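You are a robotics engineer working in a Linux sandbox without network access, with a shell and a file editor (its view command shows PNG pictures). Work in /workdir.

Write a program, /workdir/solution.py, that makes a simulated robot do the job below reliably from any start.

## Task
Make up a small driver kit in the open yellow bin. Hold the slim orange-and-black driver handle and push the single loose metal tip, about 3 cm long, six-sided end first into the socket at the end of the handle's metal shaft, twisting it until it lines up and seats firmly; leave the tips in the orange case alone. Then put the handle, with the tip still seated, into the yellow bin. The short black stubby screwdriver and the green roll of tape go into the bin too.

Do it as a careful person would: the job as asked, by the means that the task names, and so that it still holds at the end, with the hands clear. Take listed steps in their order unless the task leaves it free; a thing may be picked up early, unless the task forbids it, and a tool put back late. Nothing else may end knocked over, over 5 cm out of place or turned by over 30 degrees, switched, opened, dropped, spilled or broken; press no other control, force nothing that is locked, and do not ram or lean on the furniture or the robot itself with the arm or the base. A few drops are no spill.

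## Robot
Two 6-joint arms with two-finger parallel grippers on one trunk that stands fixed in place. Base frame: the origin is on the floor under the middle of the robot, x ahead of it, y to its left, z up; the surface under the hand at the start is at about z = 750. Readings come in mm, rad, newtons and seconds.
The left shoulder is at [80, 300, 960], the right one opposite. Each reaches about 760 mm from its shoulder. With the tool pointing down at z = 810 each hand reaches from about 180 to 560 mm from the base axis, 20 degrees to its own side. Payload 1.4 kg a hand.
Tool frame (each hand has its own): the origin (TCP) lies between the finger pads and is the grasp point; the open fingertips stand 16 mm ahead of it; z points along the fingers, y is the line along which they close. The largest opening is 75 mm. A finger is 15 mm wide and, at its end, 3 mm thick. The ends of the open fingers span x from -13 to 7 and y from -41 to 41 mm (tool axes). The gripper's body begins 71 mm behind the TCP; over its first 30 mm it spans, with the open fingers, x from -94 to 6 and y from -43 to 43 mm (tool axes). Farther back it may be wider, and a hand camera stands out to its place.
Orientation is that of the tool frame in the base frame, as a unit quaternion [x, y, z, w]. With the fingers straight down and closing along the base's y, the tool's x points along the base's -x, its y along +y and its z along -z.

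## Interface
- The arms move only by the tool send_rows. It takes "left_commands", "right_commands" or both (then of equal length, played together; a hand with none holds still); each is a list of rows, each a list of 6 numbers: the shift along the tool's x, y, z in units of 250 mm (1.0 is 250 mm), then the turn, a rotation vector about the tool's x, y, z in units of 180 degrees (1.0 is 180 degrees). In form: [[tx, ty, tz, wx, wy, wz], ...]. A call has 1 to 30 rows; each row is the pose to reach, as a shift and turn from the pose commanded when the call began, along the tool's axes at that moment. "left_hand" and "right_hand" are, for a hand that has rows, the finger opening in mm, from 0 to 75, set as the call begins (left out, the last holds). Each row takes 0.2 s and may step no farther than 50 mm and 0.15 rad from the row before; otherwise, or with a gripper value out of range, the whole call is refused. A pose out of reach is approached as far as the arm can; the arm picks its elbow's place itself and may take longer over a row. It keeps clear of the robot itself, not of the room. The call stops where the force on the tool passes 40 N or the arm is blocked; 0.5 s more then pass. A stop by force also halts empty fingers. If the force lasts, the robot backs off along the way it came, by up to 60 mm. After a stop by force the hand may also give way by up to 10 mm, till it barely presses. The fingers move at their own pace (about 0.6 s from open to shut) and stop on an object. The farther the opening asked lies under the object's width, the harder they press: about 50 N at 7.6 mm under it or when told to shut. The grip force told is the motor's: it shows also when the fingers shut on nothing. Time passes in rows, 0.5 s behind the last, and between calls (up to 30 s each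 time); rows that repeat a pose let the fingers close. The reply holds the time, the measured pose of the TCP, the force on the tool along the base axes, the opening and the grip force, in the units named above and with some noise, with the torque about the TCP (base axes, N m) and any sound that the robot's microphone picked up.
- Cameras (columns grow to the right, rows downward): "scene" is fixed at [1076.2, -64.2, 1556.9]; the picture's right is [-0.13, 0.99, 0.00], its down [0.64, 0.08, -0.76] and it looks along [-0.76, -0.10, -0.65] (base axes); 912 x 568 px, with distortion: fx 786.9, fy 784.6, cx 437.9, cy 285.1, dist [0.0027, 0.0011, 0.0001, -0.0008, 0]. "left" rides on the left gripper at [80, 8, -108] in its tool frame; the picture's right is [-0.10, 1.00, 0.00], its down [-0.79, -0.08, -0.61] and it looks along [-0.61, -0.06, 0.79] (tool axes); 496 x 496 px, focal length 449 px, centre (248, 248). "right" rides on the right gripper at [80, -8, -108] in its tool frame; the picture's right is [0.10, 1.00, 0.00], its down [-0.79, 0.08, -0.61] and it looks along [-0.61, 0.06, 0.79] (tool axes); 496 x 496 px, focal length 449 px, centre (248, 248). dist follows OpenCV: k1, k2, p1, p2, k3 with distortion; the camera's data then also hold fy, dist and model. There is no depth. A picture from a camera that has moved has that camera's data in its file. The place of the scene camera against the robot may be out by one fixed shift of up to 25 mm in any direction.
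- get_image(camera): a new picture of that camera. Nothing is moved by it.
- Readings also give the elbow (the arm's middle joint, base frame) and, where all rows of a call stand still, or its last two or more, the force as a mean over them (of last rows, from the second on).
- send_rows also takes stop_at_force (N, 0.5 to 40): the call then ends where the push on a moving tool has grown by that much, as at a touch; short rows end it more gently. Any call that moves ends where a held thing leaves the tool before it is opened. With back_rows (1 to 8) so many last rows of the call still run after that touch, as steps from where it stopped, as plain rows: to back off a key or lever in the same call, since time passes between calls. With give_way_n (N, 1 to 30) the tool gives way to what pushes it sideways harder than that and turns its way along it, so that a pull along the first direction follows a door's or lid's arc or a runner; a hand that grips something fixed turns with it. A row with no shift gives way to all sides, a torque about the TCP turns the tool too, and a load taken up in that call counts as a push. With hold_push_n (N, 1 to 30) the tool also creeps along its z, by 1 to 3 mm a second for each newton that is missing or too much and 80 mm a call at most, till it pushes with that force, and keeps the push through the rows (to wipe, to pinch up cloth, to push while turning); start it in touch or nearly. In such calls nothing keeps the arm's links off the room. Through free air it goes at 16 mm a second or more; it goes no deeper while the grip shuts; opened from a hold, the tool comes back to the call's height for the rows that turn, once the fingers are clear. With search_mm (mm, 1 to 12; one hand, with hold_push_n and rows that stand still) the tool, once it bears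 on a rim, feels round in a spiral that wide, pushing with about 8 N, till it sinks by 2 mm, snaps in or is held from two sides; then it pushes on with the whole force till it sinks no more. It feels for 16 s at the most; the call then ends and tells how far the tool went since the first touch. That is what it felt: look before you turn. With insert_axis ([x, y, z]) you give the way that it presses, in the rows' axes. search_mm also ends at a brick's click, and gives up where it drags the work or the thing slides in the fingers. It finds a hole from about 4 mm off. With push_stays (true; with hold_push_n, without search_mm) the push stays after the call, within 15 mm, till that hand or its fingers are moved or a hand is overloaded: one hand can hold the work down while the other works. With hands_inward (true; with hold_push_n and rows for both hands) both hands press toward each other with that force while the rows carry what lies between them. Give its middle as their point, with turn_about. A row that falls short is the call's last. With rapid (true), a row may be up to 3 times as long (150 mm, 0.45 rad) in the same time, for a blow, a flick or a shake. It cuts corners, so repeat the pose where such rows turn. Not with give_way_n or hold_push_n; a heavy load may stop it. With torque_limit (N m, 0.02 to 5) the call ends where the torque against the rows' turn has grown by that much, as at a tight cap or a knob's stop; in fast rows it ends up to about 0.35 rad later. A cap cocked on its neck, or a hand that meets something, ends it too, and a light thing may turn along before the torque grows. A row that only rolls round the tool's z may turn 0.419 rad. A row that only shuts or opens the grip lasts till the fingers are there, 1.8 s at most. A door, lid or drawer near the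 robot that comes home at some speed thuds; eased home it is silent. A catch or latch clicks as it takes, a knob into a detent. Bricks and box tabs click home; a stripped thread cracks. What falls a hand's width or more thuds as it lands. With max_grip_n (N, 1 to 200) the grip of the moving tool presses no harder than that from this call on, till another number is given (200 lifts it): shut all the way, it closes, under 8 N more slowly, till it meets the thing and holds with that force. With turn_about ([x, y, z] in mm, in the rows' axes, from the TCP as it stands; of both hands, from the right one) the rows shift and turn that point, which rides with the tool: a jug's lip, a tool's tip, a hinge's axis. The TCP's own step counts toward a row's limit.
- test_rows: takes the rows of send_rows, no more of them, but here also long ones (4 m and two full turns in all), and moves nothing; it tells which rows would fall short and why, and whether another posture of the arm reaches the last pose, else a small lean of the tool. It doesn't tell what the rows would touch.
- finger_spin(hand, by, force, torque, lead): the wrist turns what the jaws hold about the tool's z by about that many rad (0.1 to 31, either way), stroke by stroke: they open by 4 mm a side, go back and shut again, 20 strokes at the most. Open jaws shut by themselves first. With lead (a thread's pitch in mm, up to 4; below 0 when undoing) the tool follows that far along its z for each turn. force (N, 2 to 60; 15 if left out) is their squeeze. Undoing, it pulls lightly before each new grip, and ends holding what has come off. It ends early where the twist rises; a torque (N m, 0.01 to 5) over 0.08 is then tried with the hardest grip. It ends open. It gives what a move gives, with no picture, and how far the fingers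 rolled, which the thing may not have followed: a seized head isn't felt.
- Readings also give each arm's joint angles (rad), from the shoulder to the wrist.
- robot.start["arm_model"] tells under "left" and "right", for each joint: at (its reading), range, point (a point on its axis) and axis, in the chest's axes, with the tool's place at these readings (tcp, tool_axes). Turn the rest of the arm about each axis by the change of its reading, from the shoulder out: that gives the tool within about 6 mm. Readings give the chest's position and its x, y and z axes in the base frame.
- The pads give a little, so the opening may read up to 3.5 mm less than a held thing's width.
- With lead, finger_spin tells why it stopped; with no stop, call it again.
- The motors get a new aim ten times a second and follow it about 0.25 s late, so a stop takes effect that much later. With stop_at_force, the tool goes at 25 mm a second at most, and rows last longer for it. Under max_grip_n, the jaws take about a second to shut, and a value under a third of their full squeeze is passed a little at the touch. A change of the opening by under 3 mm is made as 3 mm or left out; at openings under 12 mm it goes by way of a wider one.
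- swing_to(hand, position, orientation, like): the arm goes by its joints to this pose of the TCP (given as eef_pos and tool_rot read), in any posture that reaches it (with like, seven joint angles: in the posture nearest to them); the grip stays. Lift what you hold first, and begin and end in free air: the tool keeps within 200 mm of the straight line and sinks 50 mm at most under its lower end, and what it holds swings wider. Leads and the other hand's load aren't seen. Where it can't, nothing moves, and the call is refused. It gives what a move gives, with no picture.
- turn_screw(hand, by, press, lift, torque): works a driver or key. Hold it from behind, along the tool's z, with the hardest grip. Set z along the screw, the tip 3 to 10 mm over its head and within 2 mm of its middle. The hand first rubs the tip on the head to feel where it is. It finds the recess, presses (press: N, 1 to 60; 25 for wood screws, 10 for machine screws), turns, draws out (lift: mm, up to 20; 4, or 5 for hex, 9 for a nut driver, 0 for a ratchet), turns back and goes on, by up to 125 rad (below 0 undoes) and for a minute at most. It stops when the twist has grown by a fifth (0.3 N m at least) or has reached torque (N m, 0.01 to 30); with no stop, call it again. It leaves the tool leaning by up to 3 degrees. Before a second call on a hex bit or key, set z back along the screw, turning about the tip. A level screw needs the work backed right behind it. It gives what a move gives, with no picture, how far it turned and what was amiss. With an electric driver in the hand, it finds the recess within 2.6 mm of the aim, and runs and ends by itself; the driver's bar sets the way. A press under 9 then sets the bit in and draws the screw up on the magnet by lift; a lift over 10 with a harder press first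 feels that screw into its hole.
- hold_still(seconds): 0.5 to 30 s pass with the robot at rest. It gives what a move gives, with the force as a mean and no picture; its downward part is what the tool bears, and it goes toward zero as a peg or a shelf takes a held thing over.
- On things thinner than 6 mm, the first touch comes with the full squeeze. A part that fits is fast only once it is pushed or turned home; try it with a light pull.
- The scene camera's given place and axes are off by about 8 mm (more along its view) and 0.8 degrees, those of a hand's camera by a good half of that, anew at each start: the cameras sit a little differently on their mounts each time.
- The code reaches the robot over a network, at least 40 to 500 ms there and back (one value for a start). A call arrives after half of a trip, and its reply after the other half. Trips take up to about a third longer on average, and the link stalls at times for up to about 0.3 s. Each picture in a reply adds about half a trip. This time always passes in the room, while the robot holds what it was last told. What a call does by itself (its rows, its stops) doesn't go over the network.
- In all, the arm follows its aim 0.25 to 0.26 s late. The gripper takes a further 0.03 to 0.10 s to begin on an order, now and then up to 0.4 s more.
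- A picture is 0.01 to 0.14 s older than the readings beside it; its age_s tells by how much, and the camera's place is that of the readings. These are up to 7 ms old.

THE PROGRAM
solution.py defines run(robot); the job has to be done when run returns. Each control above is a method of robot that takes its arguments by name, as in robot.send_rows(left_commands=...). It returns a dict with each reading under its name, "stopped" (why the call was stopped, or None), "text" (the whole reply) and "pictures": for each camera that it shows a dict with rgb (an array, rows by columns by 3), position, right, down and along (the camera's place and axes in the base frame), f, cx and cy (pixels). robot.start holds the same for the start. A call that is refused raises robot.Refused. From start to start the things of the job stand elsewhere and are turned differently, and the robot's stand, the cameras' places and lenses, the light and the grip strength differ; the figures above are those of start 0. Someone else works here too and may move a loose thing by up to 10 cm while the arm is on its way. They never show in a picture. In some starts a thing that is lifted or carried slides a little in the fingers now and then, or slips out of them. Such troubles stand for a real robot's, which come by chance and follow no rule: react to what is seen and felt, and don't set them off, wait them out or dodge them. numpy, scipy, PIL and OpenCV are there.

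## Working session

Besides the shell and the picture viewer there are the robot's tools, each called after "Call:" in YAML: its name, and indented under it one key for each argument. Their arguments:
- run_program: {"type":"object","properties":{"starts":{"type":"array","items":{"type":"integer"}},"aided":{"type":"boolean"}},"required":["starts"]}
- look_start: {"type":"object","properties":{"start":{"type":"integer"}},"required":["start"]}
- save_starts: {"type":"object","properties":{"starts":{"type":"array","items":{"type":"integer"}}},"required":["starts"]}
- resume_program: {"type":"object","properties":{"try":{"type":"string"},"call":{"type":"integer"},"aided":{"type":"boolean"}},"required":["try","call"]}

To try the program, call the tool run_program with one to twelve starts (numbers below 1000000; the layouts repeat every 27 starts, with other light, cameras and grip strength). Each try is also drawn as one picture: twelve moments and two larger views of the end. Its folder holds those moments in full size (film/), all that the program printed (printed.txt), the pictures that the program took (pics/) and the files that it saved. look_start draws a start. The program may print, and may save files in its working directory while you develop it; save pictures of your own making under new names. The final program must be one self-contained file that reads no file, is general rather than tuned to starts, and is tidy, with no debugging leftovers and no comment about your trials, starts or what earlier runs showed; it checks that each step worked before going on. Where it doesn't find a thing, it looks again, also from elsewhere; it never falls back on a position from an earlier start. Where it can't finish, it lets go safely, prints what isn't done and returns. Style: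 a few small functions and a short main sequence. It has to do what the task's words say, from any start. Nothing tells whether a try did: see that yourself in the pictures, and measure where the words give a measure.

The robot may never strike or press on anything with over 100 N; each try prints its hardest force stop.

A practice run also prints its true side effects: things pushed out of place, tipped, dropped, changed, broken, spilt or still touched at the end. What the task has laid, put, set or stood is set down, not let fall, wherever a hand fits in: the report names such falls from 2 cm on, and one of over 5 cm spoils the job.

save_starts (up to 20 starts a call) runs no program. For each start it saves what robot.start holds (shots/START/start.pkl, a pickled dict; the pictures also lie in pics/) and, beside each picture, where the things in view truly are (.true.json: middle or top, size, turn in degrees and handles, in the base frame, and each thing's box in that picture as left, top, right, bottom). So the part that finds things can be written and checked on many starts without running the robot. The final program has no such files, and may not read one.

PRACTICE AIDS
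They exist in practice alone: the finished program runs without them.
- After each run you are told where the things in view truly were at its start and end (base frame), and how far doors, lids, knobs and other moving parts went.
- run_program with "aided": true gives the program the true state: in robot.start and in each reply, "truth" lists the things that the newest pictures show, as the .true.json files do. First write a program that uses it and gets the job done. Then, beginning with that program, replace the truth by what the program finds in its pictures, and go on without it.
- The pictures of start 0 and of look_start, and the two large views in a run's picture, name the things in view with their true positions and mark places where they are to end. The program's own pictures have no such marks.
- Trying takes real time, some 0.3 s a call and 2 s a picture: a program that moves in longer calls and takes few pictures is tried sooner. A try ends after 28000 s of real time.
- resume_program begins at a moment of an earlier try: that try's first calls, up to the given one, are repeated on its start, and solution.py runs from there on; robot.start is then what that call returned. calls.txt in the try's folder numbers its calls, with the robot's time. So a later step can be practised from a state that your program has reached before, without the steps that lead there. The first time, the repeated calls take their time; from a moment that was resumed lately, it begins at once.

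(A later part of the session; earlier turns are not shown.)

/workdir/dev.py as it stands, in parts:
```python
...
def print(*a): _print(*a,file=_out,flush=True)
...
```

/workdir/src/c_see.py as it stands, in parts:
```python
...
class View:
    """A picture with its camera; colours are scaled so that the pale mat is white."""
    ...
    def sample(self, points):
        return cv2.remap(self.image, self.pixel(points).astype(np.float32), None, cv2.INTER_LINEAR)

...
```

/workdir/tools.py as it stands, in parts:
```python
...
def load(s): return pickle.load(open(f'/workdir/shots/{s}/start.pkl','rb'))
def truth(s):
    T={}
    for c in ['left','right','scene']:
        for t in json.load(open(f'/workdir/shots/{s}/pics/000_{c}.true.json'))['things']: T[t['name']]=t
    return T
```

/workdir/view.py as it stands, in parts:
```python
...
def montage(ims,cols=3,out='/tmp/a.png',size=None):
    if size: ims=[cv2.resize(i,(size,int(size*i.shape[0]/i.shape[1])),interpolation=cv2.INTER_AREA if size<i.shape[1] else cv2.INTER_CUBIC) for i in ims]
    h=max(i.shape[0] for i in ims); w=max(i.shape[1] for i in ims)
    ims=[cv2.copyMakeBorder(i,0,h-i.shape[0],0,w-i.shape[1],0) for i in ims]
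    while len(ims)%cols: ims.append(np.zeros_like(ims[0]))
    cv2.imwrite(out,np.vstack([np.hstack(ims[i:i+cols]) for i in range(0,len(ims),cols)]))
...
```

```bash
cd /workdir; cat kin.py vis.py fine2.py
```

```text
import numpy as np
from scipy.spatial.transform import Rotation as Rot
np.set_printoptions(precision=2, suppress=True, linewidth=200)
SIDE={'left':1,'right':-1}
UPPER,FORE,FORE_BEND,WRIST=264.0,252.2,0.240,74.2
TCP_OFF=np.array([43.95,0,166.08])
LOW=np.array([-2.58,-1.536,0.035,-1.536,-1.536,-2.059]); HIGH=np.array([2.58,2.059,3.054,1.536,1.536,2.059])
def rx(a): c,s=np.cos(a),np.sin(a); return np.array([[1,0,0],[0,c,-s],[0,s,c]])
def ry(a): c,s=np.cos(a),np.sin(a); return np.array([[c,0,s],[0,1,0],[-s,0,c]])
def rz(a): c,s=np.cos(a),np.sin(a); return np.array([[c,-s,0],[s,c,0],[0,0,1]])
def unit(v): v=np.asarray(v,float); return v/np.linalg.norm(v)
def fk(h,q):
    A=rz(q[0]); t=q[1]+q[2]+q[3]
    sh=np.array([60,300*SIDE[h],960.])+20*A[:,0]
    el=sh+UPPER*(A@ry(q[1]))[:,2]; w4=el+FORE*(A@ry(q[1]+q[2]-FORE_BEND))[:,2]
    L=A@ry(t); W=w4+WRIST*L[:,2]; R=L@rx(q[4])@rz(q[5])
    return W+R@TCP_OFF,R,(sh,el,w4,W)
def ik(h,p,R):
    W=p-R@TCP_OFF-np.array([60,300*SIDE[h],960.])
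    q0=np.arctan2(W[1],W[0]); M=rz(-q0)@R
    q4=-np.arcsin(np.clip(M[1,2],-1,1)); t=np.arctan2(M[0,2],M[2,2])%(2*np.pi); q5=np.arctan2(M[1,0],M[1,1])
    r=np.hypot(W[0],W[1])-20-WRIST*np.sin(t); z=W[2]-WRIST*np.cos(t)
    c=(r*r+z*z-UPPER**2-FORE**2)/(2*UPPER*FORE)
    if abs(c)>1: return None
    b=np.arccos(c); q1=np.arctan2(r,z)-np.arctan2(FORE*np.sin(b),UPPER+FORE*c); q2=b+FORE_BEND
    return np.array([q0,q1,q2,t-q1-q2,q4,q5])
def margin(q):
    if q is None: return -1
    return min((q-LOW).min(),(HIGH-q).min(),q[2]-FORE_BEND-0.15)
def joints(h,a):
    s=-SIDE[h]; return np.array([s*a[0],a[1],a[3],a[4],s*(a[5]-np.pi/2),s*a[6]])
def down(yaw,pitch=0,roll=0):
    return rz(np.radians(yaw))@rx(np.pi)@ry(np.radians(pitch))@rx(np.radians(roll))
def jac(h,q,point=None):
    p,R,(sh,el,w4,W)=fk(h,q); p=p if point is None else point; A=rz(q[0])
    axes=[A[:,2],A[:,1],A[:,1],A[:,1],(A@ry(q[1]+q[2]+q[3]))[:,0],R[:,2]]
    return np.array([np.r_[np.cross(a,p-o),a] for a,o in zip(axes,(sh-20*A[:,0],sh,el,w4,W,W))]).T
import cv2
F_HAND=449.4
def mount(h):
    s=SIDE[h]; a=unit([-.6095,-.06*s,.7905]); r=unit(np.cross(a,[0,0,1.]))
    r=r*np.sign(r[1]); return np.array([79.5,8.0*s,-108.0]),np.c_[r,np.cross(a,r),a]
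def tips(gray):
    g=cv2.GaussianBlur(gray.astype(np.float32),(0,0),.8); out=[]
    for x0,x1 in ((50,200),(296,446)):
        w=g[120:290,x0:x1]; lo,hi=np.percentile(w[-25:],15),np.percentile(w[:60],50)
        n,lab=cv2.connectedComponents((w<(lo+hi)/2).astype(np.uint8))
        ids=np.bincount(lab[-1],minlength=2); ids[0]=0
        ys,xs=np.nonzero(lab==ids.argmax())
        if not len(ys): return None
        top=ys.min(); out.append([x0+xs[ys<=top+3].mean(),120+top-.5])
    return np.array(out)
def calib(h,gray):
    t=tips(gray); p,R=mount(h); rays=np.c_[(t-247.5)/F_HAND,[1,1]]@R.T; rays/=rays[:,2:]
    depth=78/(rays[1,1]-rays[0,1]); return np.array([6,0,16])-rays.mean(0)*depth,R
def on_plane(cam,pose,uv,z):
    p,R=pose; c=p+R@cam[0]; rays=np.c_[(np.atleast_2d(uv)-247.5)/F_HAND,np.ones(len(np.atleast_2d(uv)))]@(R@cam[1]).T
    return c+rays*((z-c[2])/rays[:,2:])
def proj(cam,X):
    u=(np.atleast_2d(X)-cam[0])@cam[1]; return u[:,:2]/u[:,2:]*F_HAND+247.5
def warm(rgb):
    f=cv2.GaussianBlur(rgb.astype(np.float32),(0,0),.7); w=np.median(f[:200].reshape(-1,3),0); f=f/w
    return (f[...,0]-f[...,2])/(f[...,0]+f[...,2]+.1),f
def blob_near(mask,cam,pose,z,near):
    n,lab,st,ce=cv2.connectedComponentsWithStats(mask.astype(np.uint8))
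    k=min([i for i in range(1,n) if st[i,4]>150],key=lambda i:np.linalg.norm(on_plane(cam,pose,ce[i],z)[0,:2]-near[:2]))
    ys,xs=np.nonzero(lab==k); return on_plane(cam,pose,np.c_[xs,ys],z)
def axis(P):
    m=P.mean(0); a=np.linalg.svd(P-m,full_matrices=False)[2][0]; s=(P-m)@a
    lo,hi=np.percentile(s,[.3,99.7]); c=m+a*(lo+hi)/2
    if lo+hi>0: a=-a
    return c,a,hi-lo
from scipy import ndimage as ndi
class View:
    def __init__(s,rgb,origin,axes,f=449.4):
        s.origin,s.axes,s.f=origin,axes,f
        im=rgb.astype(np.float32); hi=im.max(2); sat=1-im.min(2)/(hi+1)
        pale=(sat<.3)&(hi>np.percentile(hi,60))&(hi<250)
        s.im=im/(np.median(im[pale],0) if pale.sum()>200 else np.full(3,170.)).astype(np.float32)
    def pixel(s,X):
        u=(X-s.origin)@s.axes; return u[...,:2]/u[...,2:]*s.f+247.5
    def sample(s,X):
        uv=s.pixel(X).astype(np.float32); return cv2.remap(s.im,uv,None,cv2.INTER_LINEAR,borderMode=cv2.BORDER_CONSTANT,borderValue=(0,0,0))
    def frame(s,X,d):
        n=unit(np.cross(d,X-s.origin)); return n,np.cross(d,n)
def warmth(c): return (c[...,0]-c[...,2])/(c[...,0]+c[...,2]+.1)
def hue(c): return (c[...,1]-c[...,2])/np.maximum(c[...,0]-c[...,2],.02)
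def ramp(v,a,b): return np.clip((v-a)/(b-a),0,1)
def orange(c): return ramp(warmth(c),.3,.5)*ramp(hue(c),.72,.62)
def brass(c): return ramp(warmth(c),.05,.13)*ramp(warmth(c),.6,.45)*ramp(hue(c),.35,.55)
def strip(v,X,d,n,s,t): return v.sample(X+s[:,None,None]*d+t[None,:,None]*n)
def find_end(v,X,d,across,colour,radius,length,reach):
    """The end of a coloured rod that runs from near X along d."""
    px=.2; s=np.arange(-reach-4,reach+length,px); t=np.arange(-reach-radius-2,reach+radius+2,px)
    m=colour(strip(v,X,d,across,s,t)).astype(np.float32)
    S,T=np.meshgrid(np.arange(-4,length,px),np.arange(-radius-2,radius+2,px),indexing='ij')
    rod=(S>0)&(abs(T)<radius); front=(S<0)&(abs(T)<radius); sides=(S>0)&(abs(T)>radius)
    k=rod/rod.sum()-.5*front/front.sum()-.5*sides/sides.sum()
    sc=cv2.matchTemplate(m,k.astype(np.float32),cv2.TM_CCORR); i,j=np.unravel_index(sc.argmax(),sc.shape)
    return sc[i,j],X+d*(i*px-reach)+across*(j*px-reach)
def fit_rod(v,X,d,parts):
    radii=[p[2] for p in parts]
    for reach in (.9,.6,.4):
        n,_=v.frame(X,d); A=[];y=[];W=[]
        for k,(s0,s1,_) in enumerate(parts):
            s=np.arange(s0,s1,.2)
            for side in (-1,1):
                t=side*radii[k]+np.arange(-reach,reach,.03)
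                g=np.linalg.norm(strip(v,X,d,n,s,t+.2)-strip(v,X,d,n,s,t-.2),axis=2)
                g=ndi.gaussian_filter(g,(1,3),mode='nearest'); i=g.argmax(1)
                a=np.zeros((len(s),2+len(parts))); a[:,0]=1; a[:,1]=s; a[:,2+k]=side
                A.append(a); y.append(t[i]-side*radii[k]); W.append(np.minimum(g.max(1),.15)/.15*(i>0)*(i<len(t)-1))
        A,y,W=np.vstack(A),np.concatenate(y),np.concatenate(W); w=W
        for scale in (.4,.3,.2,.15,.1,.1):
            x=np.linalg.solve(A.T@(A*w[:,None])+np.diag([.01,.1]+[2.]*len(parts)),A.T@(w*y)); w=W/(1+((y-A@x)/scale)**2)**2
        X,d=X+n*x[0],unit(d+n*x[1]); radii=radii+x[2:]
    return w.mean(),X,d,radii
def hex_points(tw,apothem):
    a=tw+np.pi/6+np.repeat(np.arange(6),5)*np.pi/3; k=np.tile(np.linspace(-.42,.42,5),6)
    nor=np.c_[np.cos(a),np.sin(a)]; return apothem*(nor+k[:,None]*nor[:,::-1]*[-1,1]),nor
def find_hole(v,X,d,reach):
    n,m=v.frame(X,d); best=(-9,)
    def contrast(C,tw,ap,w):
        P,N=hex_points(tw,ap); G=lambda Q: np.log(v.sample(C[:,None]+(Q[:,:1]*m+Q[:,1:]*n)).mean(2)+.05)
        return np.sort(G(P+w*N)-G(P-w*N),axis=1)[:,:24].mean(1)
    s=np.arange(-reach,reach,.2); C=X+s[:,None]*d
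    c=contrast(C,0,2.2,.9); X=C[c.argmax()]
    g=np.arange(-.7,.71,.05); C=(X+g[:,None,None]*d+g[None,:,None]*n).reshape(-1,3)
    for ap in (2.0,2.1,2.2,2.3):
        for tw in np.radians(np.arange(-30,30,1.5)):
            c=contrast(C,tw,ap,.2)
            if c.max()>best[0]: best=(c.max(),C[c.argmax()],m*np.cos(tw)+n*np.sin(tw),ap,np.degrees(tw))
    return best
class Pair:
    def __init__(s,cam,pitch,grip,over):
        a=np.array([np.cos(pitch),0,np.sin(pitch)]); s.cam=cam
        s.S,s.ds,s.sc=a*grip+[0,0,6.5],-a,np.array([a[2],0,-a[0]])
        s.B,s.db,s.bc=np.array([over,0,14.]),np.array([-1.,0,0]),np.array([0,1.,0])
        s.shift,s.bend=np.zeros(3),np.zeros(3); s.fresh=True
    def view(s,h,rgb,pose): p,R=pose; return View(rgb,p+R@s.cam[h][0],R@s.cam[h][1])
    def own_socket(s,v,pose):
        p,R=pose; X,d=p+R@s.S,R@s.ds
        q,X,d,r=fit_rod(v,X,d,[(4,10,5),(18,24,3.85)]); q2,X,c,ap,tw=find_hole(v,X,d,8)
        print(' own socket',round(q,2),np.array(r),'hole',round(q2,2),ap,round(tw,1),R.T@(X-p),R.T@d)
        s.S,s.ds,s.sc=R.T@(X-p),R.T@d,R.T@c
    def own_bit(s,v,pose):
        p,R=pose; X,d=p+R@s.B,R@s.db; n,m=v.frame(X,d)
        q2,X=find_end(v,X-2*m,d,n,brass,2.2,7,4); X=X+2*m
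        q,X,d,r=fit_rod(v,X,d,[(1.5,9,2.25)])
        print(' own bit',round(q,2),np.array(r),'end',round(q2,2),R.T@(X-p),R.T@d)
        s.B,s.db=R.T@(X-p),R.T@d
    def state(s,right,left):
        (pR,RR),(pL,RL)=right,left
        return pR+RR@s.B,RR@s.db,pL+RL@s.S,RL@s.ds
    def update(s,imR,imL,right,left):
        vR,vL=s.view('right',imR,right),s.view('left',imL,left)
        if s.fresh: s.own_socket(vL,left); s.own_bit(vR,right)
        B,db,S,ds=s.state(right,left)
        for reach in (14,3) if s.fresh else (3,):
            X,d=S+s.shift,unit(ds+s.bend); nR,m=vR.frame(X,d); off=d*12+m*3
            q2,X=find_end(vR,X+off,d,nR,orange,3.85,12,reach)
            q,X,d,r=fit_rod(vR,X-off,d,[(2,10,4.95),(15,26,3.85)]); print(' shaft',round(q,2),np.array(r),'end',round(q2,2))
            s.shift,s.bend=X-S,d-ds; ray=unit(X-vR.origin); nR,_=vR.frame(X,d); up=np.cross(nR,d)
            X0,d=B-s.shift,unit(db+s.bend); d0=d; nL,m=vL.frame(X0,d)
            q2,X=find_end(vL,X0,d,nL,brass,2.15,6,reach); k=(X-X0)@d
            q,X,d,r=fit_rod(vL,X,d,[(1.5,s.B[0]-8.5,2.15)]); print(' bit',round(q,2),np.array(r),'end',round(q2,2),round(k,1))
            nL,_=vL.frame(X,d); s.shift-=ray*((X-X0)@nL)/(ray@nL); s.bend-=up*(d0@nL)/(up@nL)
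        s.fresh=False
    def error(s,right,left):
        B,db,S,ds=s.state(right,left); S=S+s.shift; ds=unit(ds+s.bend); u=-db
        y=unit(np.cross(right[1][:,2],u)); F=np.c_[u,y,np.cross(u,y)]
        c,sc=right[1]@s.bc,left[1]@s.sc; tw=np.arctan2(np.cross(c,sc)@u,c@sc); tw=(tw+np.pi/6)%(np.pi/3)-np.pi/6
        return F,B,S-B,np.cross(u,ds)+u*tw
```

```bash
cd /workdir; cat soft.py dev.py exp_ins.py exp_pick.py exp.py tools.py view.py t_scene.py
```

```text
STIFF=np.array([80,80,80,10,10,10.])*1000
STICK=np.array([.004,.014,.005,.007,.008,.008])
class Soft:
    def __init__(s,b):
        s.b=b; s.aim={h:ik(h,*b.pose(h)) for h in SIDE}; s.bias={h:np.zeros(6) for h in SIDE}
    def q(s,h): return ik(h,*s.b.pose(h))
    def play(s,paths,**k):
        a={}
        for h,path in paths.items():
            p0,R0,_=fk(h,s.aim[h]); rows=[rel(p0,R0,*fk(h,q+s.bias[h])[:2]) for q in path]
            a[h+'_commands']=[[float(v) for v in np.r_[r[:3]/250,r[3:]/np.pi]] for r in rows]
            s.aim[h]=path[-1]+s.bias[h]
        s.b.s=s.b.r.send_rows(**a,**k)
        if s.b.s['stopped']: print('STOPPED',s.b.s['stopped'])
def lean(h,q,point,force): return jac(h,q,point)[:3].T@force/STIFF
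def lines(q0,*qs,step=.03):
    out=[]
    for q in qs:
        n=int(max(1,np.ceil(abs(q-q0).max()/step))); out+=[q0+(q-q0)*(i+1)/n for i in range(n)]; q0=q
    return out
class Job:
    def __init__(s,robot):
        s.b,s.P,s.err,s.look,s.approach=setup(robot); s.A=Soft(s.b)
    def frames(s):
        b=s.b; F,B,o,w=s.P.error(b.pose('right'),b.pose('left')); p,R=b.pose('right')
        s.Fs=Rot.from_rotvec(w).as_matrix()@F; s.S=B+o; s.Gb=R.T@F; s.Bt=R.T@(B-p); s.qL=s.A.q('left')
        pL,RL=b.pose('left'); s.Gs=RL.T@s.Fs; s.St=RL.T@(s.S-pL)
    def target(s,d,w):
        R=s.Fs@Rot.from_rotvec(np.radians(w)).as_matrix()@s.Gb.T; return ik('right',s.S+s.Fs@d-R@s.Bt,R)
    def where(s,tag=None):
        (p,R),(pL,RL)=s.b.pose('right'),s.b.pose('left'); Fs=RL@s.Gs
        d=Fs.T@(p+R@s.Bt-pL-RL@s.St); w=np.degrees(Rot.from_matrix(Fs.T@R@s.Gb).as_rotvec())
        if tag: print(tag,round(s.b.s['t'],1),'d',d,'w',w,'left moved',s.Fs.T@(pL+RL@s.St-s.S),'F',Fs.T@s.b.s['right_contact_force'],Fs.T@s.b.s['left_contact_force'],s.b.s['right_finger_gap'])
        return d,w
    def place(s,d,w,tol=.4,n=5):
        A=s.A; d=np.array(d,float)
        for i in range(n):
            q=s.target(d,w); back=s.target(d-[14,0,0],w)-q; back=np.sign(back)*np.maximum(abs(back),3*STICK)
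            away=s.target(s.where()[0]-[10,0,0],s.where()[1])
            A.play({'right':lines(A.aim['right']-A.bias['right'],away,q+back,step=.07)+[q+back*k for k in (1,.8,.6,.4,.2,0)]})
            e=q-A.q('right'); got=s.where('place')[0]; print('    e',e*1000)
            if np.linalg.norm(got[1:]-d[1:])<tol and abs(got[0]-d[0])<1: return True
            A.bias['right']+=e*(1 if i<2 else .6)
    def press(s,keys,tag):
        R=[];L=[]
        for d,w,f in keys:
            q=s.target(np.array(d,float),w); f=s.Fs@np.array(f,float)
            R.append(q+lean('right',q,s.S,f)); L.append(s.qL+lean('left',s.qL,s.S,-f))
        s.A.play({'right':R,'left':L}); s.where(tag); print('    eR',(q-s.A.q('right'))*1000,'eL',(s.qL-s.A.q('left'))*1000)
    def pics(s): s.b.pic('right'); s.b.pic('left')
def between(a,b,n): return [tuple(np.array(x,float)+(np.array(y,float)-x)*(i+1)/n for x,y in zip(a,b)) for i in range(n)]
import time, pickle, cv2
class B:
    def __init__(s,r): s.r=r; s.s=r.start; s.log=[]; s.v=True
    def pose(s,h): return np.array(s.s[h+'_eef_pos']), Rot.from_quat(s.s[h+'_tool_rot']).as_matrix()
    def rows(s,h,rows,gap=None,**k):
        r0=np.array(rows[0],float); n=int(np.ceil(max(np.linalg.norm(r0[:3])/45,np.linalg.norm(r0[3:])/.14,1e-9)))
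        rows=[r0*(i+1)/n for i in range(n-1)]+list(rows)
        a={h+'_commands':[[float(v) for v in np.r_[r[:3]/250,r[3:]/np.pi]] for r in np.array(rows,float)]}
        if gap is not None: a[h+'_hand']=gap
        s.s=s.r.send_rows(**a,**k); return s.s
    def go(s,h,p,R,gap=None,step=40,**k):
        p0,R0=s.pose(h); p=np.array(p,float); d=R0.T@(p-p0); w=Rot.from_matrix(R0.T@R).as_rotvec()
        n=int(max(1,np.ceil(np.linalg.norm(d)/step),np.ceil(np.linalg.norm(w)/.13)))
        s.rows(h,[np.r_[d,w]*(i+1)/n for i in range(n)],gap,**k); p1,R1=s.pose(h)
        if s.v: print(h,'t',s.s['t'],'err',p1-p,np.degrees(Rot.from_matrix(R1@R.T).as_rotvec()),s.s['stopped'],s.s[h+'_contact_force'],s.s[h+'_finger_gap'])
    def shift(s,h,d,gap=None,**k):
        p,R=s.pose(h); s.go(h,p+d,R,gap,**k)
    def pic(s,c):
        r=s.r.get_image(camera=c); s.log.append((c,dict(r),dict(s.s))); return r['pictures'][c]
    def save(s): pickle.dump(s.log,open('log.pkl','wb'))
_out=open('out.txt','w')
_print=print
def print(*a): _print(*a,file=_out,flush=True)
def rel(p0,R0,p,R): return np.r_[R0.T@(p-p0),Rot.from_matrix(R0.T@R).as_rotvec()]
def both(b,rr,rl,**k):
    f=lambda rows:[[float(v) for v in np.r_[r[:3]/250,r[3:]/np.pi]] for r in np.array(rows,float)]
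    b.s=b.r.send_rows(right_commands=f(rr),left_commands=f(rl),**k)
def setup(robot):
    b=B(robot)
    cam={'right':(np.array([75.806,-3.958,-99.985]),mount('right')[1]),'left':(np.array([79.037,5.177,-101.972]),mount('left')[1])}
    P=Pair(cam,np.radians(-20),52,17)
    def err(tag=None):
        F,Bp,o,w=P.error(b.pose('right'),b.pose('left'))
        if tag: print(tag,round(b.s['t'],1),F.T@o,np.degrees(F.T@w),'F',F.T@b.s['right_contact_force'],F.T@b.s['left_contact_force'],b.s['right_finger_gap'],b.s['stopped'])
        return F,Bp,o,w
    def look():
        P.update(b.pic('right')['rgb'],b.pic('left')['rgb'],b.pose('right'),b.pose('left')); err('LOOK')
    def approach(gap,back=(20,20,16,12,8,4,0),turn=True,**kw):
        F,Bp,o,w=err(); p,R=b.pose('right'); Q=Rot.from_rotvec(w*turn).as_matrix(); u=Q@F[:,0]
        pt=Bp+Q@(p-Bp)+o-u*gap
        b.rows('right',[rel(p,R,pt-u*k,Q@R) for k in back],**kw); err('app')
    return b,P,err,look,approach
def run(robot):
    b,P,err,look,approach=setup(robot); h='right'
    p,R=b.pose(h); b.go(h,p+R@[9,2,0],R)
    look(); approach(7); approach(4); look(); approach(2); look()
    for i in range(8):
        approach(1,turn=i<2); F,Bp,o,w=err()
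        if np.linalg.norm((F.T@o)[1:])<.25: break
    look()
    b.rows(h,[np.zeros(6)]*10,hold_push_n=5,insert_axis=[1,0,0]); err('push'); look()
    b.rows(h,[np.zeros(6)]*3,hold_push_n=12,insert_axis=[1,0,0],search_mm=2); err('search'); print(b.s['text'][:300]); look()
    b.save()
def tr(b,name):
    for t in b.r.get_image(camera='scene')['truth']:
        if name in t['name']: return t
def cfg(P,az,el,ro,phi,ph=-20,reach=16):
    F=down(az,el,ro); RR=F; pR=P-F[:,0]*reach-RR[:,2]*14
    G=F@rx(np.radians(phi))@rz(np.pi)
    RL=G@ry(np.radians(ph)); pL=P-G[:,0]*48-RL[:,2]*7
    return (pR,RR),(pL,RL)
def run(robot):
    b=B(robot); T={t['name']:t for t in robot.start['truth']}
    h='right'; c=np.array(T['T10 star bit']['centre'])
    b.go(h,c+[0,0,160],down(150)); b.go(h,c+[0,0,150],down(92)); b.go(h,c+[0,0,50],down(92)); b.go(h,c+[0,0,45],down(92))
    im=b.pic(h)['rgb']; cam={h:calib(h,im.mean(2))}; print(cam[h][0])
    def bit(z=752):
        w,f=warm(im); P=blob_near((w>.12),cam[h],b.pose(h),z,c); r=axis(P); print('bit',r); return r
    c,a,L=bit(); R=down(np.degrees(np.arctan2(a[1],a[0]))); g=c-a*3
    b.go(h,g+[0,0,28],R,gap=24); b.go(h,g+[0,0,26],R)
    im=b.pic(h)['rgb']; c,a,L=bit(); R=down(np.degrees(np.arctan2(a[1],a[0]))); g=c-a*3
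    b.go(h,g+[0,0,2],R,step=5,stop_at_force=6); print(b.s['text'][:200]); print('z',b.pose(h)[0])
    im=b.pic(h)['rgb']; c,a,L=bit(b.pose(h)[0][2]-14); print('in tool',b.pose(h)[1].T@(c-b.pose(h)[0]))
    b.rows(h,[np.zeros(6)]*4,gap=0); print(b.s['right_finger_gap'],b.s['right_finger_force'])
    b.pic(h); b.shift(h,[0,0,30],step=10); b.pic(h); b.shift(h,[0,0,130]); print(b.s['right_finger_gap'])
    h='left'; c=np.array(T['bit handle']['centre']); R=down(180,-20)
    b.go(h,c+[-70,70,100],R); g0=b.pic(h)['rgb'].mean(2); b.go(h,c+[-10,0,100],R); b.go(h,c+[-10,0,50],R); b.go(h,c+[-10,0,45],R)
    im=b.pic(h)['rgb']; cam[h]=calib(h,np.maximum(g0,im.mean(2))); print(cam[h][0])
    w,f=warm(im); P=blob_near(w>.3,cam[h],b.pose(h),762,c-[20,0,0]); print('orange',axis(P))
    m,a,L=axis(P); g=np.array([m[0]+14,m[1],759])
    b.go(h,g+[0,0,25],R,gap=45); b.go(h,g+[0,0,22],R); b.go(h,g+[0,0,14],R); b.rows(h,[np.zeros(6)]*8,hold_push_n=4,insert_axis=list(R.T@[0,0,-1.])); print('z',b.pose(h)[0],b.s['t'],b.s['stopped'],b.s['left_contact_force'],b.s['text'][-300:])
    b.rows(h,[np.zeros(6)]*4,gap=0); print(b.s['left_finger_gap'],b.s['left_finger_force'])
    b.pic(h); b.shift(h,[0,0,100]); b.pic(h)
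    P=np.array([370,90,850.]); (pR,RR),(pL,RL)=cfg(P,-40,0,40,-80); u=RR[:,0]
    b.go('left',[450,150,900],down(160,-20)); b.go('left',pL,RL); b.go('left',pL,RL)
    b.go('right',[330,-150,930],down(180)); b.go('right',[320,-100,930],down(280,0,20))
    b.go('right',pR-u*30-RR[:,2]*80,RR); b.go('right',pR-u*30,RR); b.go('right',pR-u*20,RR)
    b.pic('right'); b.pic('left'); b.pic('scene')
    pickle.dump(cam,open('cam.pkl','wb'))
    b.save()
def run(robot):
    b=B(robot); A=Soft(b); T={t['name']:t for t in robot.start['truth']}
    def go(h,p,R,n=1):
        q=ik(h,np.array(p,float),R)
        for i in range(n):
            path=lines(A.aim[h]-A.bias[h],q,step=.07)
            while path: A.play({h:path[:30]}); path=path[30:]
            A.bias[h]+=(q-A.q(h))*.7
        print(h,p,b.pose(h)[0]-p)
    def polar(h,az,r,z,pitch): a=np.radians(az); return np.array([60+r*np.cos(a),300*SIDE[h]+r*np.sin(a),z]),down(180+az,pitch)
    for h in SIDE:
        p,R=b.pose(h); go(h,p+[0,0,70],R); go(h,*polar(h,0,230,980,0))
    b.pic('scene'); T.update({t['name']:t for t in b.log[-1][1]['truth']})
    for h in SIDE:
        for az in (-20,15,45): go(h,*polar(h,-az*SIDE[h],300,990,0)); b.pic(h); T.update({t['name']:t for t in b.log[-1][1]['truth']})
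        for name,hh,z in (('bit handle','left',90),('stubby screwdriver','left',110),('insulating tape','left',110),('insulating tape','right',110),('T10 star bit','right',70),('parts bin','right',0)):
            if hh!=h: continue
            c=np.array(T[name]['centre']); d=c[:2]-[60,300*SIDE[h]]; az=np.degrees(np.arctan2(d[1],d[0])); r=np.hypot(*d)
            if z==0: go(h,*polar(h,40,300,990,0)); p,R=polar(h,az,min(r-100,380),980,-10)
            else:
                for pitch in (0,-10,-20,-30,-40):
                    p,R=polar(h,az,r+z*np.tan(np.radians(pitch)),760+z,pitch)
                    if margin(ik(h,p,R))>.1: break
                else: continue
            go(h,p,R); b.pic(h)
        go(h,*polar(h,0,230,980,0))
    b.save()
import pickle, json, numpy as np, cv2
def load(s): return pickle.load(open(f'/workdir/shots/{s}/start.pkl','rb'))
def truth(s):
    T={}
    for c in ['left','right','scene']:
        for t in json.load(open(f'/workdir/shots/{s}/pics/000_{c}.true.json'))['things']: T[t['name']]=t
    return T
import sys,cv2,glob,numpy as np
def montage(ims,cols=3,out='/tmp/a.png',size=None):
    if size: ims=[cv2.resize(i,(size,int(size*i.shape[0]/i.shape[1])),interpolation=cv2.INTER_AREA if size<i.shape[1] else cv2.INTER_CUBIC) for i in ims]
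    h=max(i.shape[0] for i in ims); w=max(i.shape[1] for i in ims)
    ims=[cv2.copyMakeBorder(i,0,h-i.shape[0],0,w-i.shape[1],0) for i in ims]
    while len(ims)%cols: ims.append(np.zeros_like(ims[0]))
    cv2.imwrite(out,np.vstack([np.hstack(ims[i:i+cols]) for i in range(0,len(ims),cols)]))
def crop(im,x,y,r=50,s=4): return cv2.resize(cv2.getRectSubPix(im,(2*r,2*r),(float(x),float(y))),None,fx=s,fy=s,interpolation=cv2.INTER_CUBIC)
if __name__=='__main__':
    f=[x for x in sorted(glob.glob(sys.argv[1]+'/pics/*.png')) if '/000_' not in x]
    if len(sys.argv)>2: f=eval('f['+sys.argv[2]+']')
    ims=[cv2.imread(x) for x in f]
    for x,i in zip(f,ims): cv2.putText(i,x.split('/')[-1][:-4],(3,15),0,.55,(0,0,255),1)
    montage(ims,cols=int(sys.argv[3]) if len(sys.argv)>3 else 3,size=int(sys.argv[4]) if len(sys.argv)>4 else 496)
import pickle,sys,time; sys.path.insert(0,'/workdir')
from tools import *
for f in ('a_head','c_see'): exec(open(f'/workdir/src/{f}.py').read())
np.set_printoptions(precision=0,suppress=True,linewidth=200)
N={'tip':'T10 star bit','handle':'bit handle','stubby':'stubby screwdriver','tape':'insulating tape'}
for s in eval(sys.argv[1]):
    p=load(s)['pictures']['scene']; T=truth(s); v=View(p,p['position'],np.c_[p['right'],p['down'],p['along']]); o=[]; t0=time.time()
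    for n in N:
        ts=detect(v,n,np.array([330,100.]),450); t=(ts+[Thing(n,np.zeros(3),0)])[0]
        if N[n] not in T: o.append(f'{n} hidden {t.score:.2f}'.ljust(26)); continue
        c=np.array(T[N[n]]['centre']); 
        if n=='stubby': c=c-25*heading(T[N[n]]['yaw'])
        ty={'tip':T[N[n]]['yaw']+180,'handle':T[N[n]]['yaw']-90,'stubby':T[N[n]]['yaw'],'tape':0}[n]
        e=np.linalg.norm(t.centre[:2]-c[:2]); o.append(f'{n[:2]} {t.score:.2f} {ts[1].score if len(ts)>1 else 0:.2f} e{e:4.0f} a{(t.yaw-ty+180)%360-180:5.0f}'+('*' if e>50 else ' '))
    print(s,*o,round(time.time()-t0,1),flush=True)
```

View /workdir/start0/pics/000_scene.png

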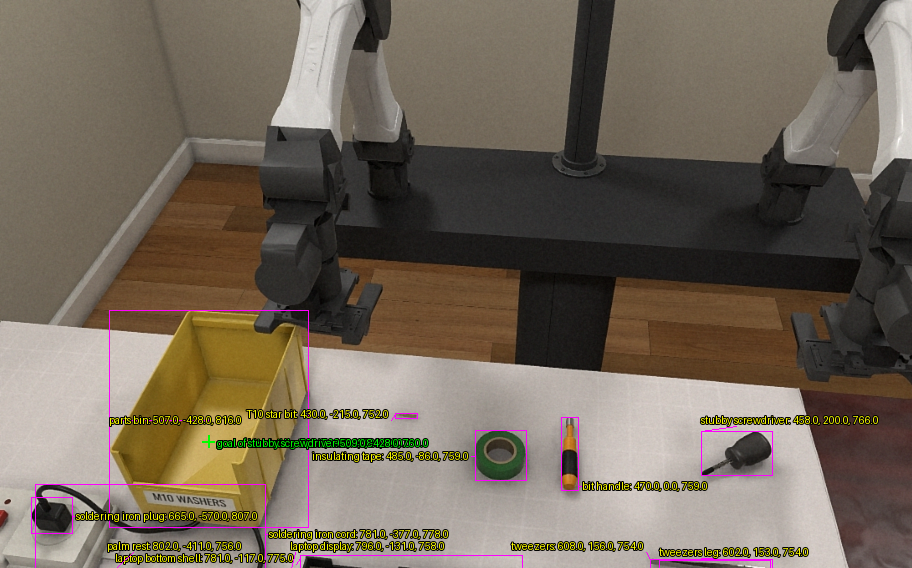

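```bash
cd /workdir; python view.py runs/019_start1 '1:13' 4 400; python - <<'E'
from tools import *
np.set_printoptions(precision=0,suppress=True,linewidth=200)
for s in range(27):
    T=truth(s); o=[]
    for n in ('bit handle','T10 star bit','stubby screwdriver','insulating tape','parts bin'):
        if n in T: o.append(f"{n[:6]} {np.array(T[n]['centre'][:2])} {T[n]['yaw']:.0f}")
    print(s,*o)
print(json.dumps(truth(0),indent=None)[:3500])
E
```

```text
0 bit ha [470.   0.] -90 T10 st [ 430. -215.] -90 stubby [458. 200.] -57 insula [485. -86.] -180 parts  [ 507. -428.] 91
1 bit ha [470. 150.] -90 T10 st [430. -65.] -90 stubby [428. 233.] -57 insula [366. -22.] -26 parts  [ 507. -278.] 91
2 bit ha [470. 200.] -90 T10 st [430. -15.] -90 stubby [446. 276.] -81 insula [472. 119.] -102 parts  [ 507. -228.] 91
3 bit ha [420. 100.] -90 T10 st [ 380. -115.] -90 stubby [454. 191.] -33 insula [483. -12.] 19 parts  [ 457. -328.] 91
4 bit ha [370.   0.] -90 T10 st [ 330. -215.] -90 stubby [384. 131.] -123 insula [475. -46.] 20 parts  [ 407. -428.] 91
5 bit ha [470. 150.] -90 T10 st [430. -65.] -90 stubby [507. 369.] 6 insula [397. 214.] 165 parts  [ 507. -278.] 91
6 bit ha [420. 100.] -90 T10 st [ 380. -115.] -90 stubby [320. 210.] 53 insula [376. -34.] -82 parts  [ 457. -328.] 91
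7 bit ha [520.   0.] -90 T10 st [ 480. -215.] -90 stubby [548.  77.] 129 insula [ 470. -136.] -7 parts  [ 557. -428.] 91
8 bit ha [520. 100.] -90 T10 st [ 480. -115.] -90 stubby [457. 259.] 118 insula [548.   9.] -2 parts  [ 557. -328.] 91
9 bit ha [470. 200.] -90 T10 st [430. -15.] -90 stubby [416. 439.] -131 insula [472. 128.] 85 parts  [ 507. -228.] 91
10 bit ha [470. 200.] -90 T10 st [430. -15.] -90 stubby [569. 478.] -3 insula [542.  61.] -81 parts  [ 507. -228.] 91
11 bit ha [420.   0.] -90 T10 st [ 380. -215.] -90 stubby [502.  74.] -118 insula [333. -70.] 172 parts  [ 457. -428.] 91
12 bit ha [420. 100.] -90 T10 st [ 380. -115.] -90 stubby [472. 374.] -163 insula [374. -55.] -93 parts  [ 457. -328.] 91
13 bit ha [420.  50.] -90 T10 st [ 380. -165.] -90 stubby [407. 186.] 56 insula [307.  83.] -69 parts  [ 457. -373.] 90
14 bit ha [420. 100.] -90 T10 st [ 380. -115.] -90 stubby [445. 323.] -142 insula [315. 127.] 105 parts  [ 457. -328.] 91
15 bit ha [420. 100.] -90 T10 st [ 380. -115.] -90 stubby [388. 178.] -121 insula [300. -19.] -126 parts  [ 457. -328.] 91
16 bit ha [470. 200.] -90 T10 st [430. -15.] -90 stubby [508. 360.] 90 insula [425. 101.] -153 parts  [ 507. -228.] 91
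17 bit ha [520. 100.] -90 T10 st [ 480. -115.] -90 stubby [470. 211.] -92 insula [583. -10.] -38 parts  [ 557. -328.] 91
18 bit ha [420. 100.] -90 T10 st [ 380. -115.] -90 stubby [347. 231.] -25 insula [444. -79.] -41 parts  [ 457. -328.] 91
19 bit ha [470. 150.] -90 T10 st [430. -65.] -90 stubby [452. 414.] -173 insula [483.   5.] 94 parts  [ 507. -278.] 91
20 bit ha [470. 200.] -90 T10 st [430. -15.] -90 stubby [382. 382.] 150 insula [464. 109.] 46 parts  [ 507. -228.] 91
21 bit ha [470. 200.] -90 T10 st [430. -15.] -90 stubby [427. 321.] 39 insula [439. 119.] -22 parts  [ 507. -228.] 91
22 bit ha [226. 297.] -45 T10 st [350. 117.] -45 stubby [ 73. 477.] -57 insula [366. 272.] 56 parts  [555.  21.] 136
23 bit ha [420. 100.] -90 T10 st [ 380. -115.] -90 stubby [370. 324.] -53 insula [429. -37.] -92 parts  [ 457. -328.] 91
24 bit ha [470. 150.] -90 T10 st [430. -65.] -90 stubby [392. 343.] 68 insula [377. 229.] -98 parts  [ 507. -278.] 91
25 bit ha [420. 100.] -90 T10 st [ 380. -115.] -90 stubby [342. 305.] -119 insula [306.  70.] -23 parts  [ 457. -328.] 91
26 bit ha [470. 150.] -90 T10 st [430. -65.] -90 stubby [420. 278.] -27 insula [374. -31.] -2 parts  [ 507. -278.] 91
{"bit handle": {"name": "bit handle", "centre": [470.0, 0.0, 759.0], "size": [18.0, 18.0, 104.0], "yaw": -90.0, "tilt": 90, "foot_top_z": [750.0, 768.0], "box": [561, 417, 578, 490]}, "parts bin": {"name": "parts bin", "centre": [507.0, -428.0, 816.0], "size": [150.0, 235.0, 125.0], "yaw": 91.0, "tilt": 2, "foot_top_z": [750.0, 882.0], "handles": [[621.0, -427.0, 821.0]], "box": [109, 310, 308, 527]}, "insulating tape": {"name": "insulating tape", "centre": [485.0, -86.0, 759.0], "size": [62.0, 62.0, 19.0], "yaw": -180.0, "tilt": 0, "foot_top_z": [750.0, 769.0], "box": [475, 430, 526, 480]}, "stubby screwdriver":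 {"name": "stubby screwdriver", "centre": [458.0, 200.0, 766.0], "size": [95.0, 36.0, 33.0], "yaw": -57.0, "tilt": 0, "foot_top_z": [750.0, 783.0], "handles": [[444.0, 222.0, 766.0]], "box": [701, 431, 772, 475]}, "T10 star bit": {"name": "T10 star bit", "centre": [430.0, -215.0, 752.0], "size": [4.0, 5.0, 28.0], "yaw": -90.0, "tilt": 90, "foot_top_z": [750.0, 754.0], "box": [395, 413, 417, 418]}, "tweezers leg": {"name": "tweezers leg", "centre": [602.0, 153.0, 754.0], "moves": "turns", "axis": [0.0, 0.0, -1.0], "pivot": [605.0, 100.0, 754.0], "now": -0.0, "shut_open": [0.0, 6.0], "box": [659, 560, 770, 570]}, "small plastic cup": {"name": "small plastic cup", "centre": [650.0, 380.0, 772.0], "size": [52.0, 51.0, 45.0], "yaw": 90.0, "tilt": 0, "foot_top_z": [749.0, 795.0]}, "tweezers": {"name": "tweezers", "centre": [608.0, 156.0, 754.0], "size": [128.0, 8.0, 8.0], "yaw": 90.0, "tilt": 0, "foot_top_z": [750.0, 758.0], "box": [650, 559, 772, 581]}, "steel parts dish": {"name": "steel parts dish", "centre": [680.0, 200.0, 759.0], "size": [110.0, 75.0, 18.0], "yaw": 86.0, "tilt": 0, "foot_top_z": [750.0, 768.0]}, "soldering iron plug": {"name": "soldering iron plug", "centre": [665.0, -570.0, 807.0], "size": [34.0, 22.0, 62.0], "yaw": 90.0, "tilt": 0, "foot_top_z": [776.0, 838.0], "box": [31, 497, 72, 533]}, "soldering iron cord": {"name": "soldering iron cord", "centre": [781.0, -377.0, 778.0], "corners": [[614.0, -374.0, 763.0], [665.0, -571.0, 848.0], [1041.0, -364.0, 758.0], [978.0, -270.0, 769.0]], "top_z": 870.0, "box": [35, 484, 265, 583]}, "disc drive tray": {"name": "disc drive tray", "centre": [783.0, -404.0, 764.0], "handles": [[729.0, -415.0, 767.0]], "moves": "slides", "axis": [-0.99, -0.12, 0.0], "now": 0.0, "shut_open": [0.0, 95.0]}, "laptop bottom shell": {"name":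 "laptop bottom shell", "centre": [781.0, -117.0, 775.0], "size": [337.0, 237.0, 19.0], "yaw": 90.0, "tilt": 0, "foot_top_z": [766.0, 785.0], "box": [300, 555, 522, 582]}, "disc drive": {"name": "disc drive", "centre": [794.0, -407.0, 765.0], "size": [128.0, 126.0, 13.0], "yaw": 97.0, "tilt": 0, "foot_top_z": [759.0, 772.0]}, "palm rest": {"name": "palm rest", "centre": [802.0, -411.0, 756.0], "size": [178.0, 204.0, 13.0], "yaw": 90.0, "tilt": 0, "foot_top_z": [750.0, 763.0], "box": [107, 576, 160, 583]}, "laptop display": {"name": "laptop display", "centre": [796.0, -131.0, 758.0], "size": [337.0, 248.0, 16.0], "yaw": 90.0, "tilt": 0, "foot_top_z": [750.0, 766.0], "box": [290, 573, 301, 582]}}
```

View /tmp/a.png

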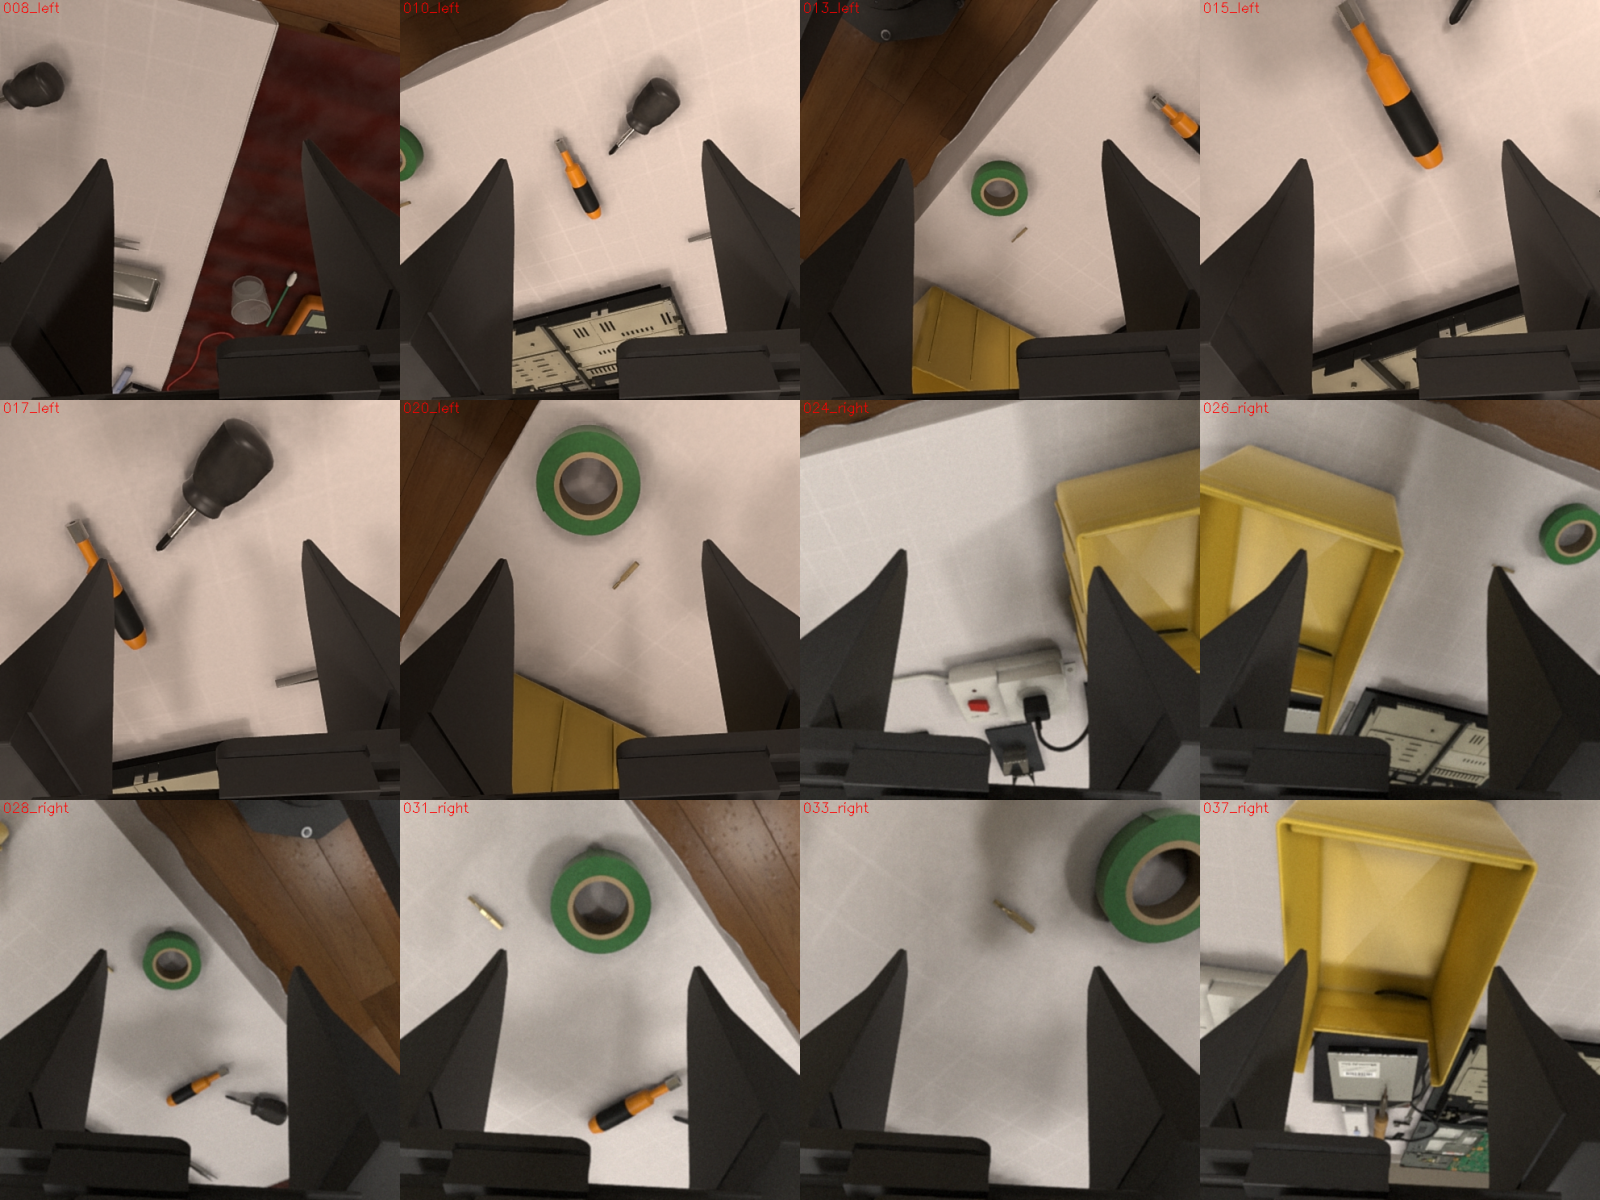

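```bash
cd /workdir; cat > /tmp/c.py <<'E'
import sys; sys.path.insert(0,'/workdir')
from tools import *
for f in ('a_head','c_see'): exec(open(f'/workdir/src/{f}.py').read())
np.set_printoptions(precision=2,suppress=True,linewidth=200)
from view import montage
ims=[]
for s in range(0,40,2):
    p=load(s)['pictures']['scene']; T=truth(s); v=View(p,p['position'],np.c_[p['right'],p['down'],p['along']])
    tj={t['name']:t for t in json.load(open(f'/workdir/shots/{s}/pics/000_scene.true.json'))['things']}
    im=cv2.GaussianBlur(v.image,(0,0),1); o=[]
    if 'stubby screwdriver' in tj and 'box' in tj['stubby screwdriver']:
        l,t,r,b=tj['stubby screwdriver']['box']; c=im[t:b,l:r].reshape(-1,3); c=c[c.mean(1)<np.percentile(c.mean(1),30)]; o+=['stub',np.median(c,0)]
    h=np.array(T['bit handle']['centre']); P=h+np.mgrid[-50:50:5,340:400:5,-9:-8].T.reshape(1,-1,3)
    c=v.sample(P)[0]; c=c[c.sum(1)>0]
    if len(c): o+=['cloth',np.percentile(c,50,0)]
    P=h+np.mgrid[-330:-280:5,0:60:5,-9:-8].T.reshape(1,-1,3); o+=['floor',np.median(v.sample(P)[0],0)]
    print(s,*o)
    if s%4==2: ims.append((v.image[...,::-1]*190).clip(0,255).astype(np.uint8))
montage(ims[:9],3,size=600)
E
python /tmp/c.py
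```

```text
0 stub [0.27 0.26 0.26] cloth [0.43 0.35 0.34] floor [0.15 0.14 0.14]
2 stub [0.27 0.27 0.26] cloth [0.32 0.22 0.21] floor [0.47 0.32 0.19]
4 stub [0.25 0.24 0.23] cloth [0.38 0.29 0.29] floor [0.18 0.17 0.17]
6 stub [0.21 0.21 0.2 ] cloth [0.34 0.24 0.23] floor [0.4  0.28 0.17]
8 stub [0.22 0.21 0.21] cloth [0.3  0.23 0.22] floor [0.42 0.3  0.18]
10 stub [0.27 0.23 0.22] cloth [0.34 0.24 0.23] floor [0.32 0.31 0.27]
12 stub [0.2  0.19 0.19] cloth [0.32 0.21 0.2 ] floor [0.4  0.3  0.19]
14 stub [0.21 0.21 0.2 ] cloth [0.36 0.29 0.28] floor [0.56 0.41 0.26]
16 stub [0.24 0.24 0.23] cloth [0.5  0.44 0.44] floor [0.47 0.34 0.21]
18 stub [0.26 0.26 0.25] cloth [0.3  0.19 0.19] floor [0.16 0.15 0.16]
20 stub [0.22 0.21 0.2 ] cloth [0.36 0.28 0.28] floor [0.55 0.41 0.26]
22 stub [0.24 0.23 0.22] floor [0.37 0.37 0.36]
24 stub [0.26 0.26 0.24] cloth [0.37 0.26 0.25] floor [0.4  0.27 0.16]
26 stub [0.27 0.27 0.27] cloth [0.37 0.24 0.22] floor [0.52 0.38 0.23]
28 stub [0.25 0.25 0.25] cloth [0.31 0.22 0.21] floor [0.42 0.29 0.17]
30 stub [0.25 0.24 0.23] cloth [0.33 0.23 0.22] floor [0.41 0.27 0.15]
32 stub [0.24 0.23 0.22] cloth [0.39 0.26 0.25] floor [0.52 0.37 0.22]
34 stub [0.22 0.21 0.19] cloth [0.39 0.29 0.28] floor [0.52 0.36 0.21]
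36 stub [0.25 0.24 0.22] cloth [0.39 0.29 0.28] floor [0.42 0.29 0.16]
38 stub [0.26 0.25 0.25] cloth [0.39 0.28 0.28] floor [0.29 0.3  0.31]
```

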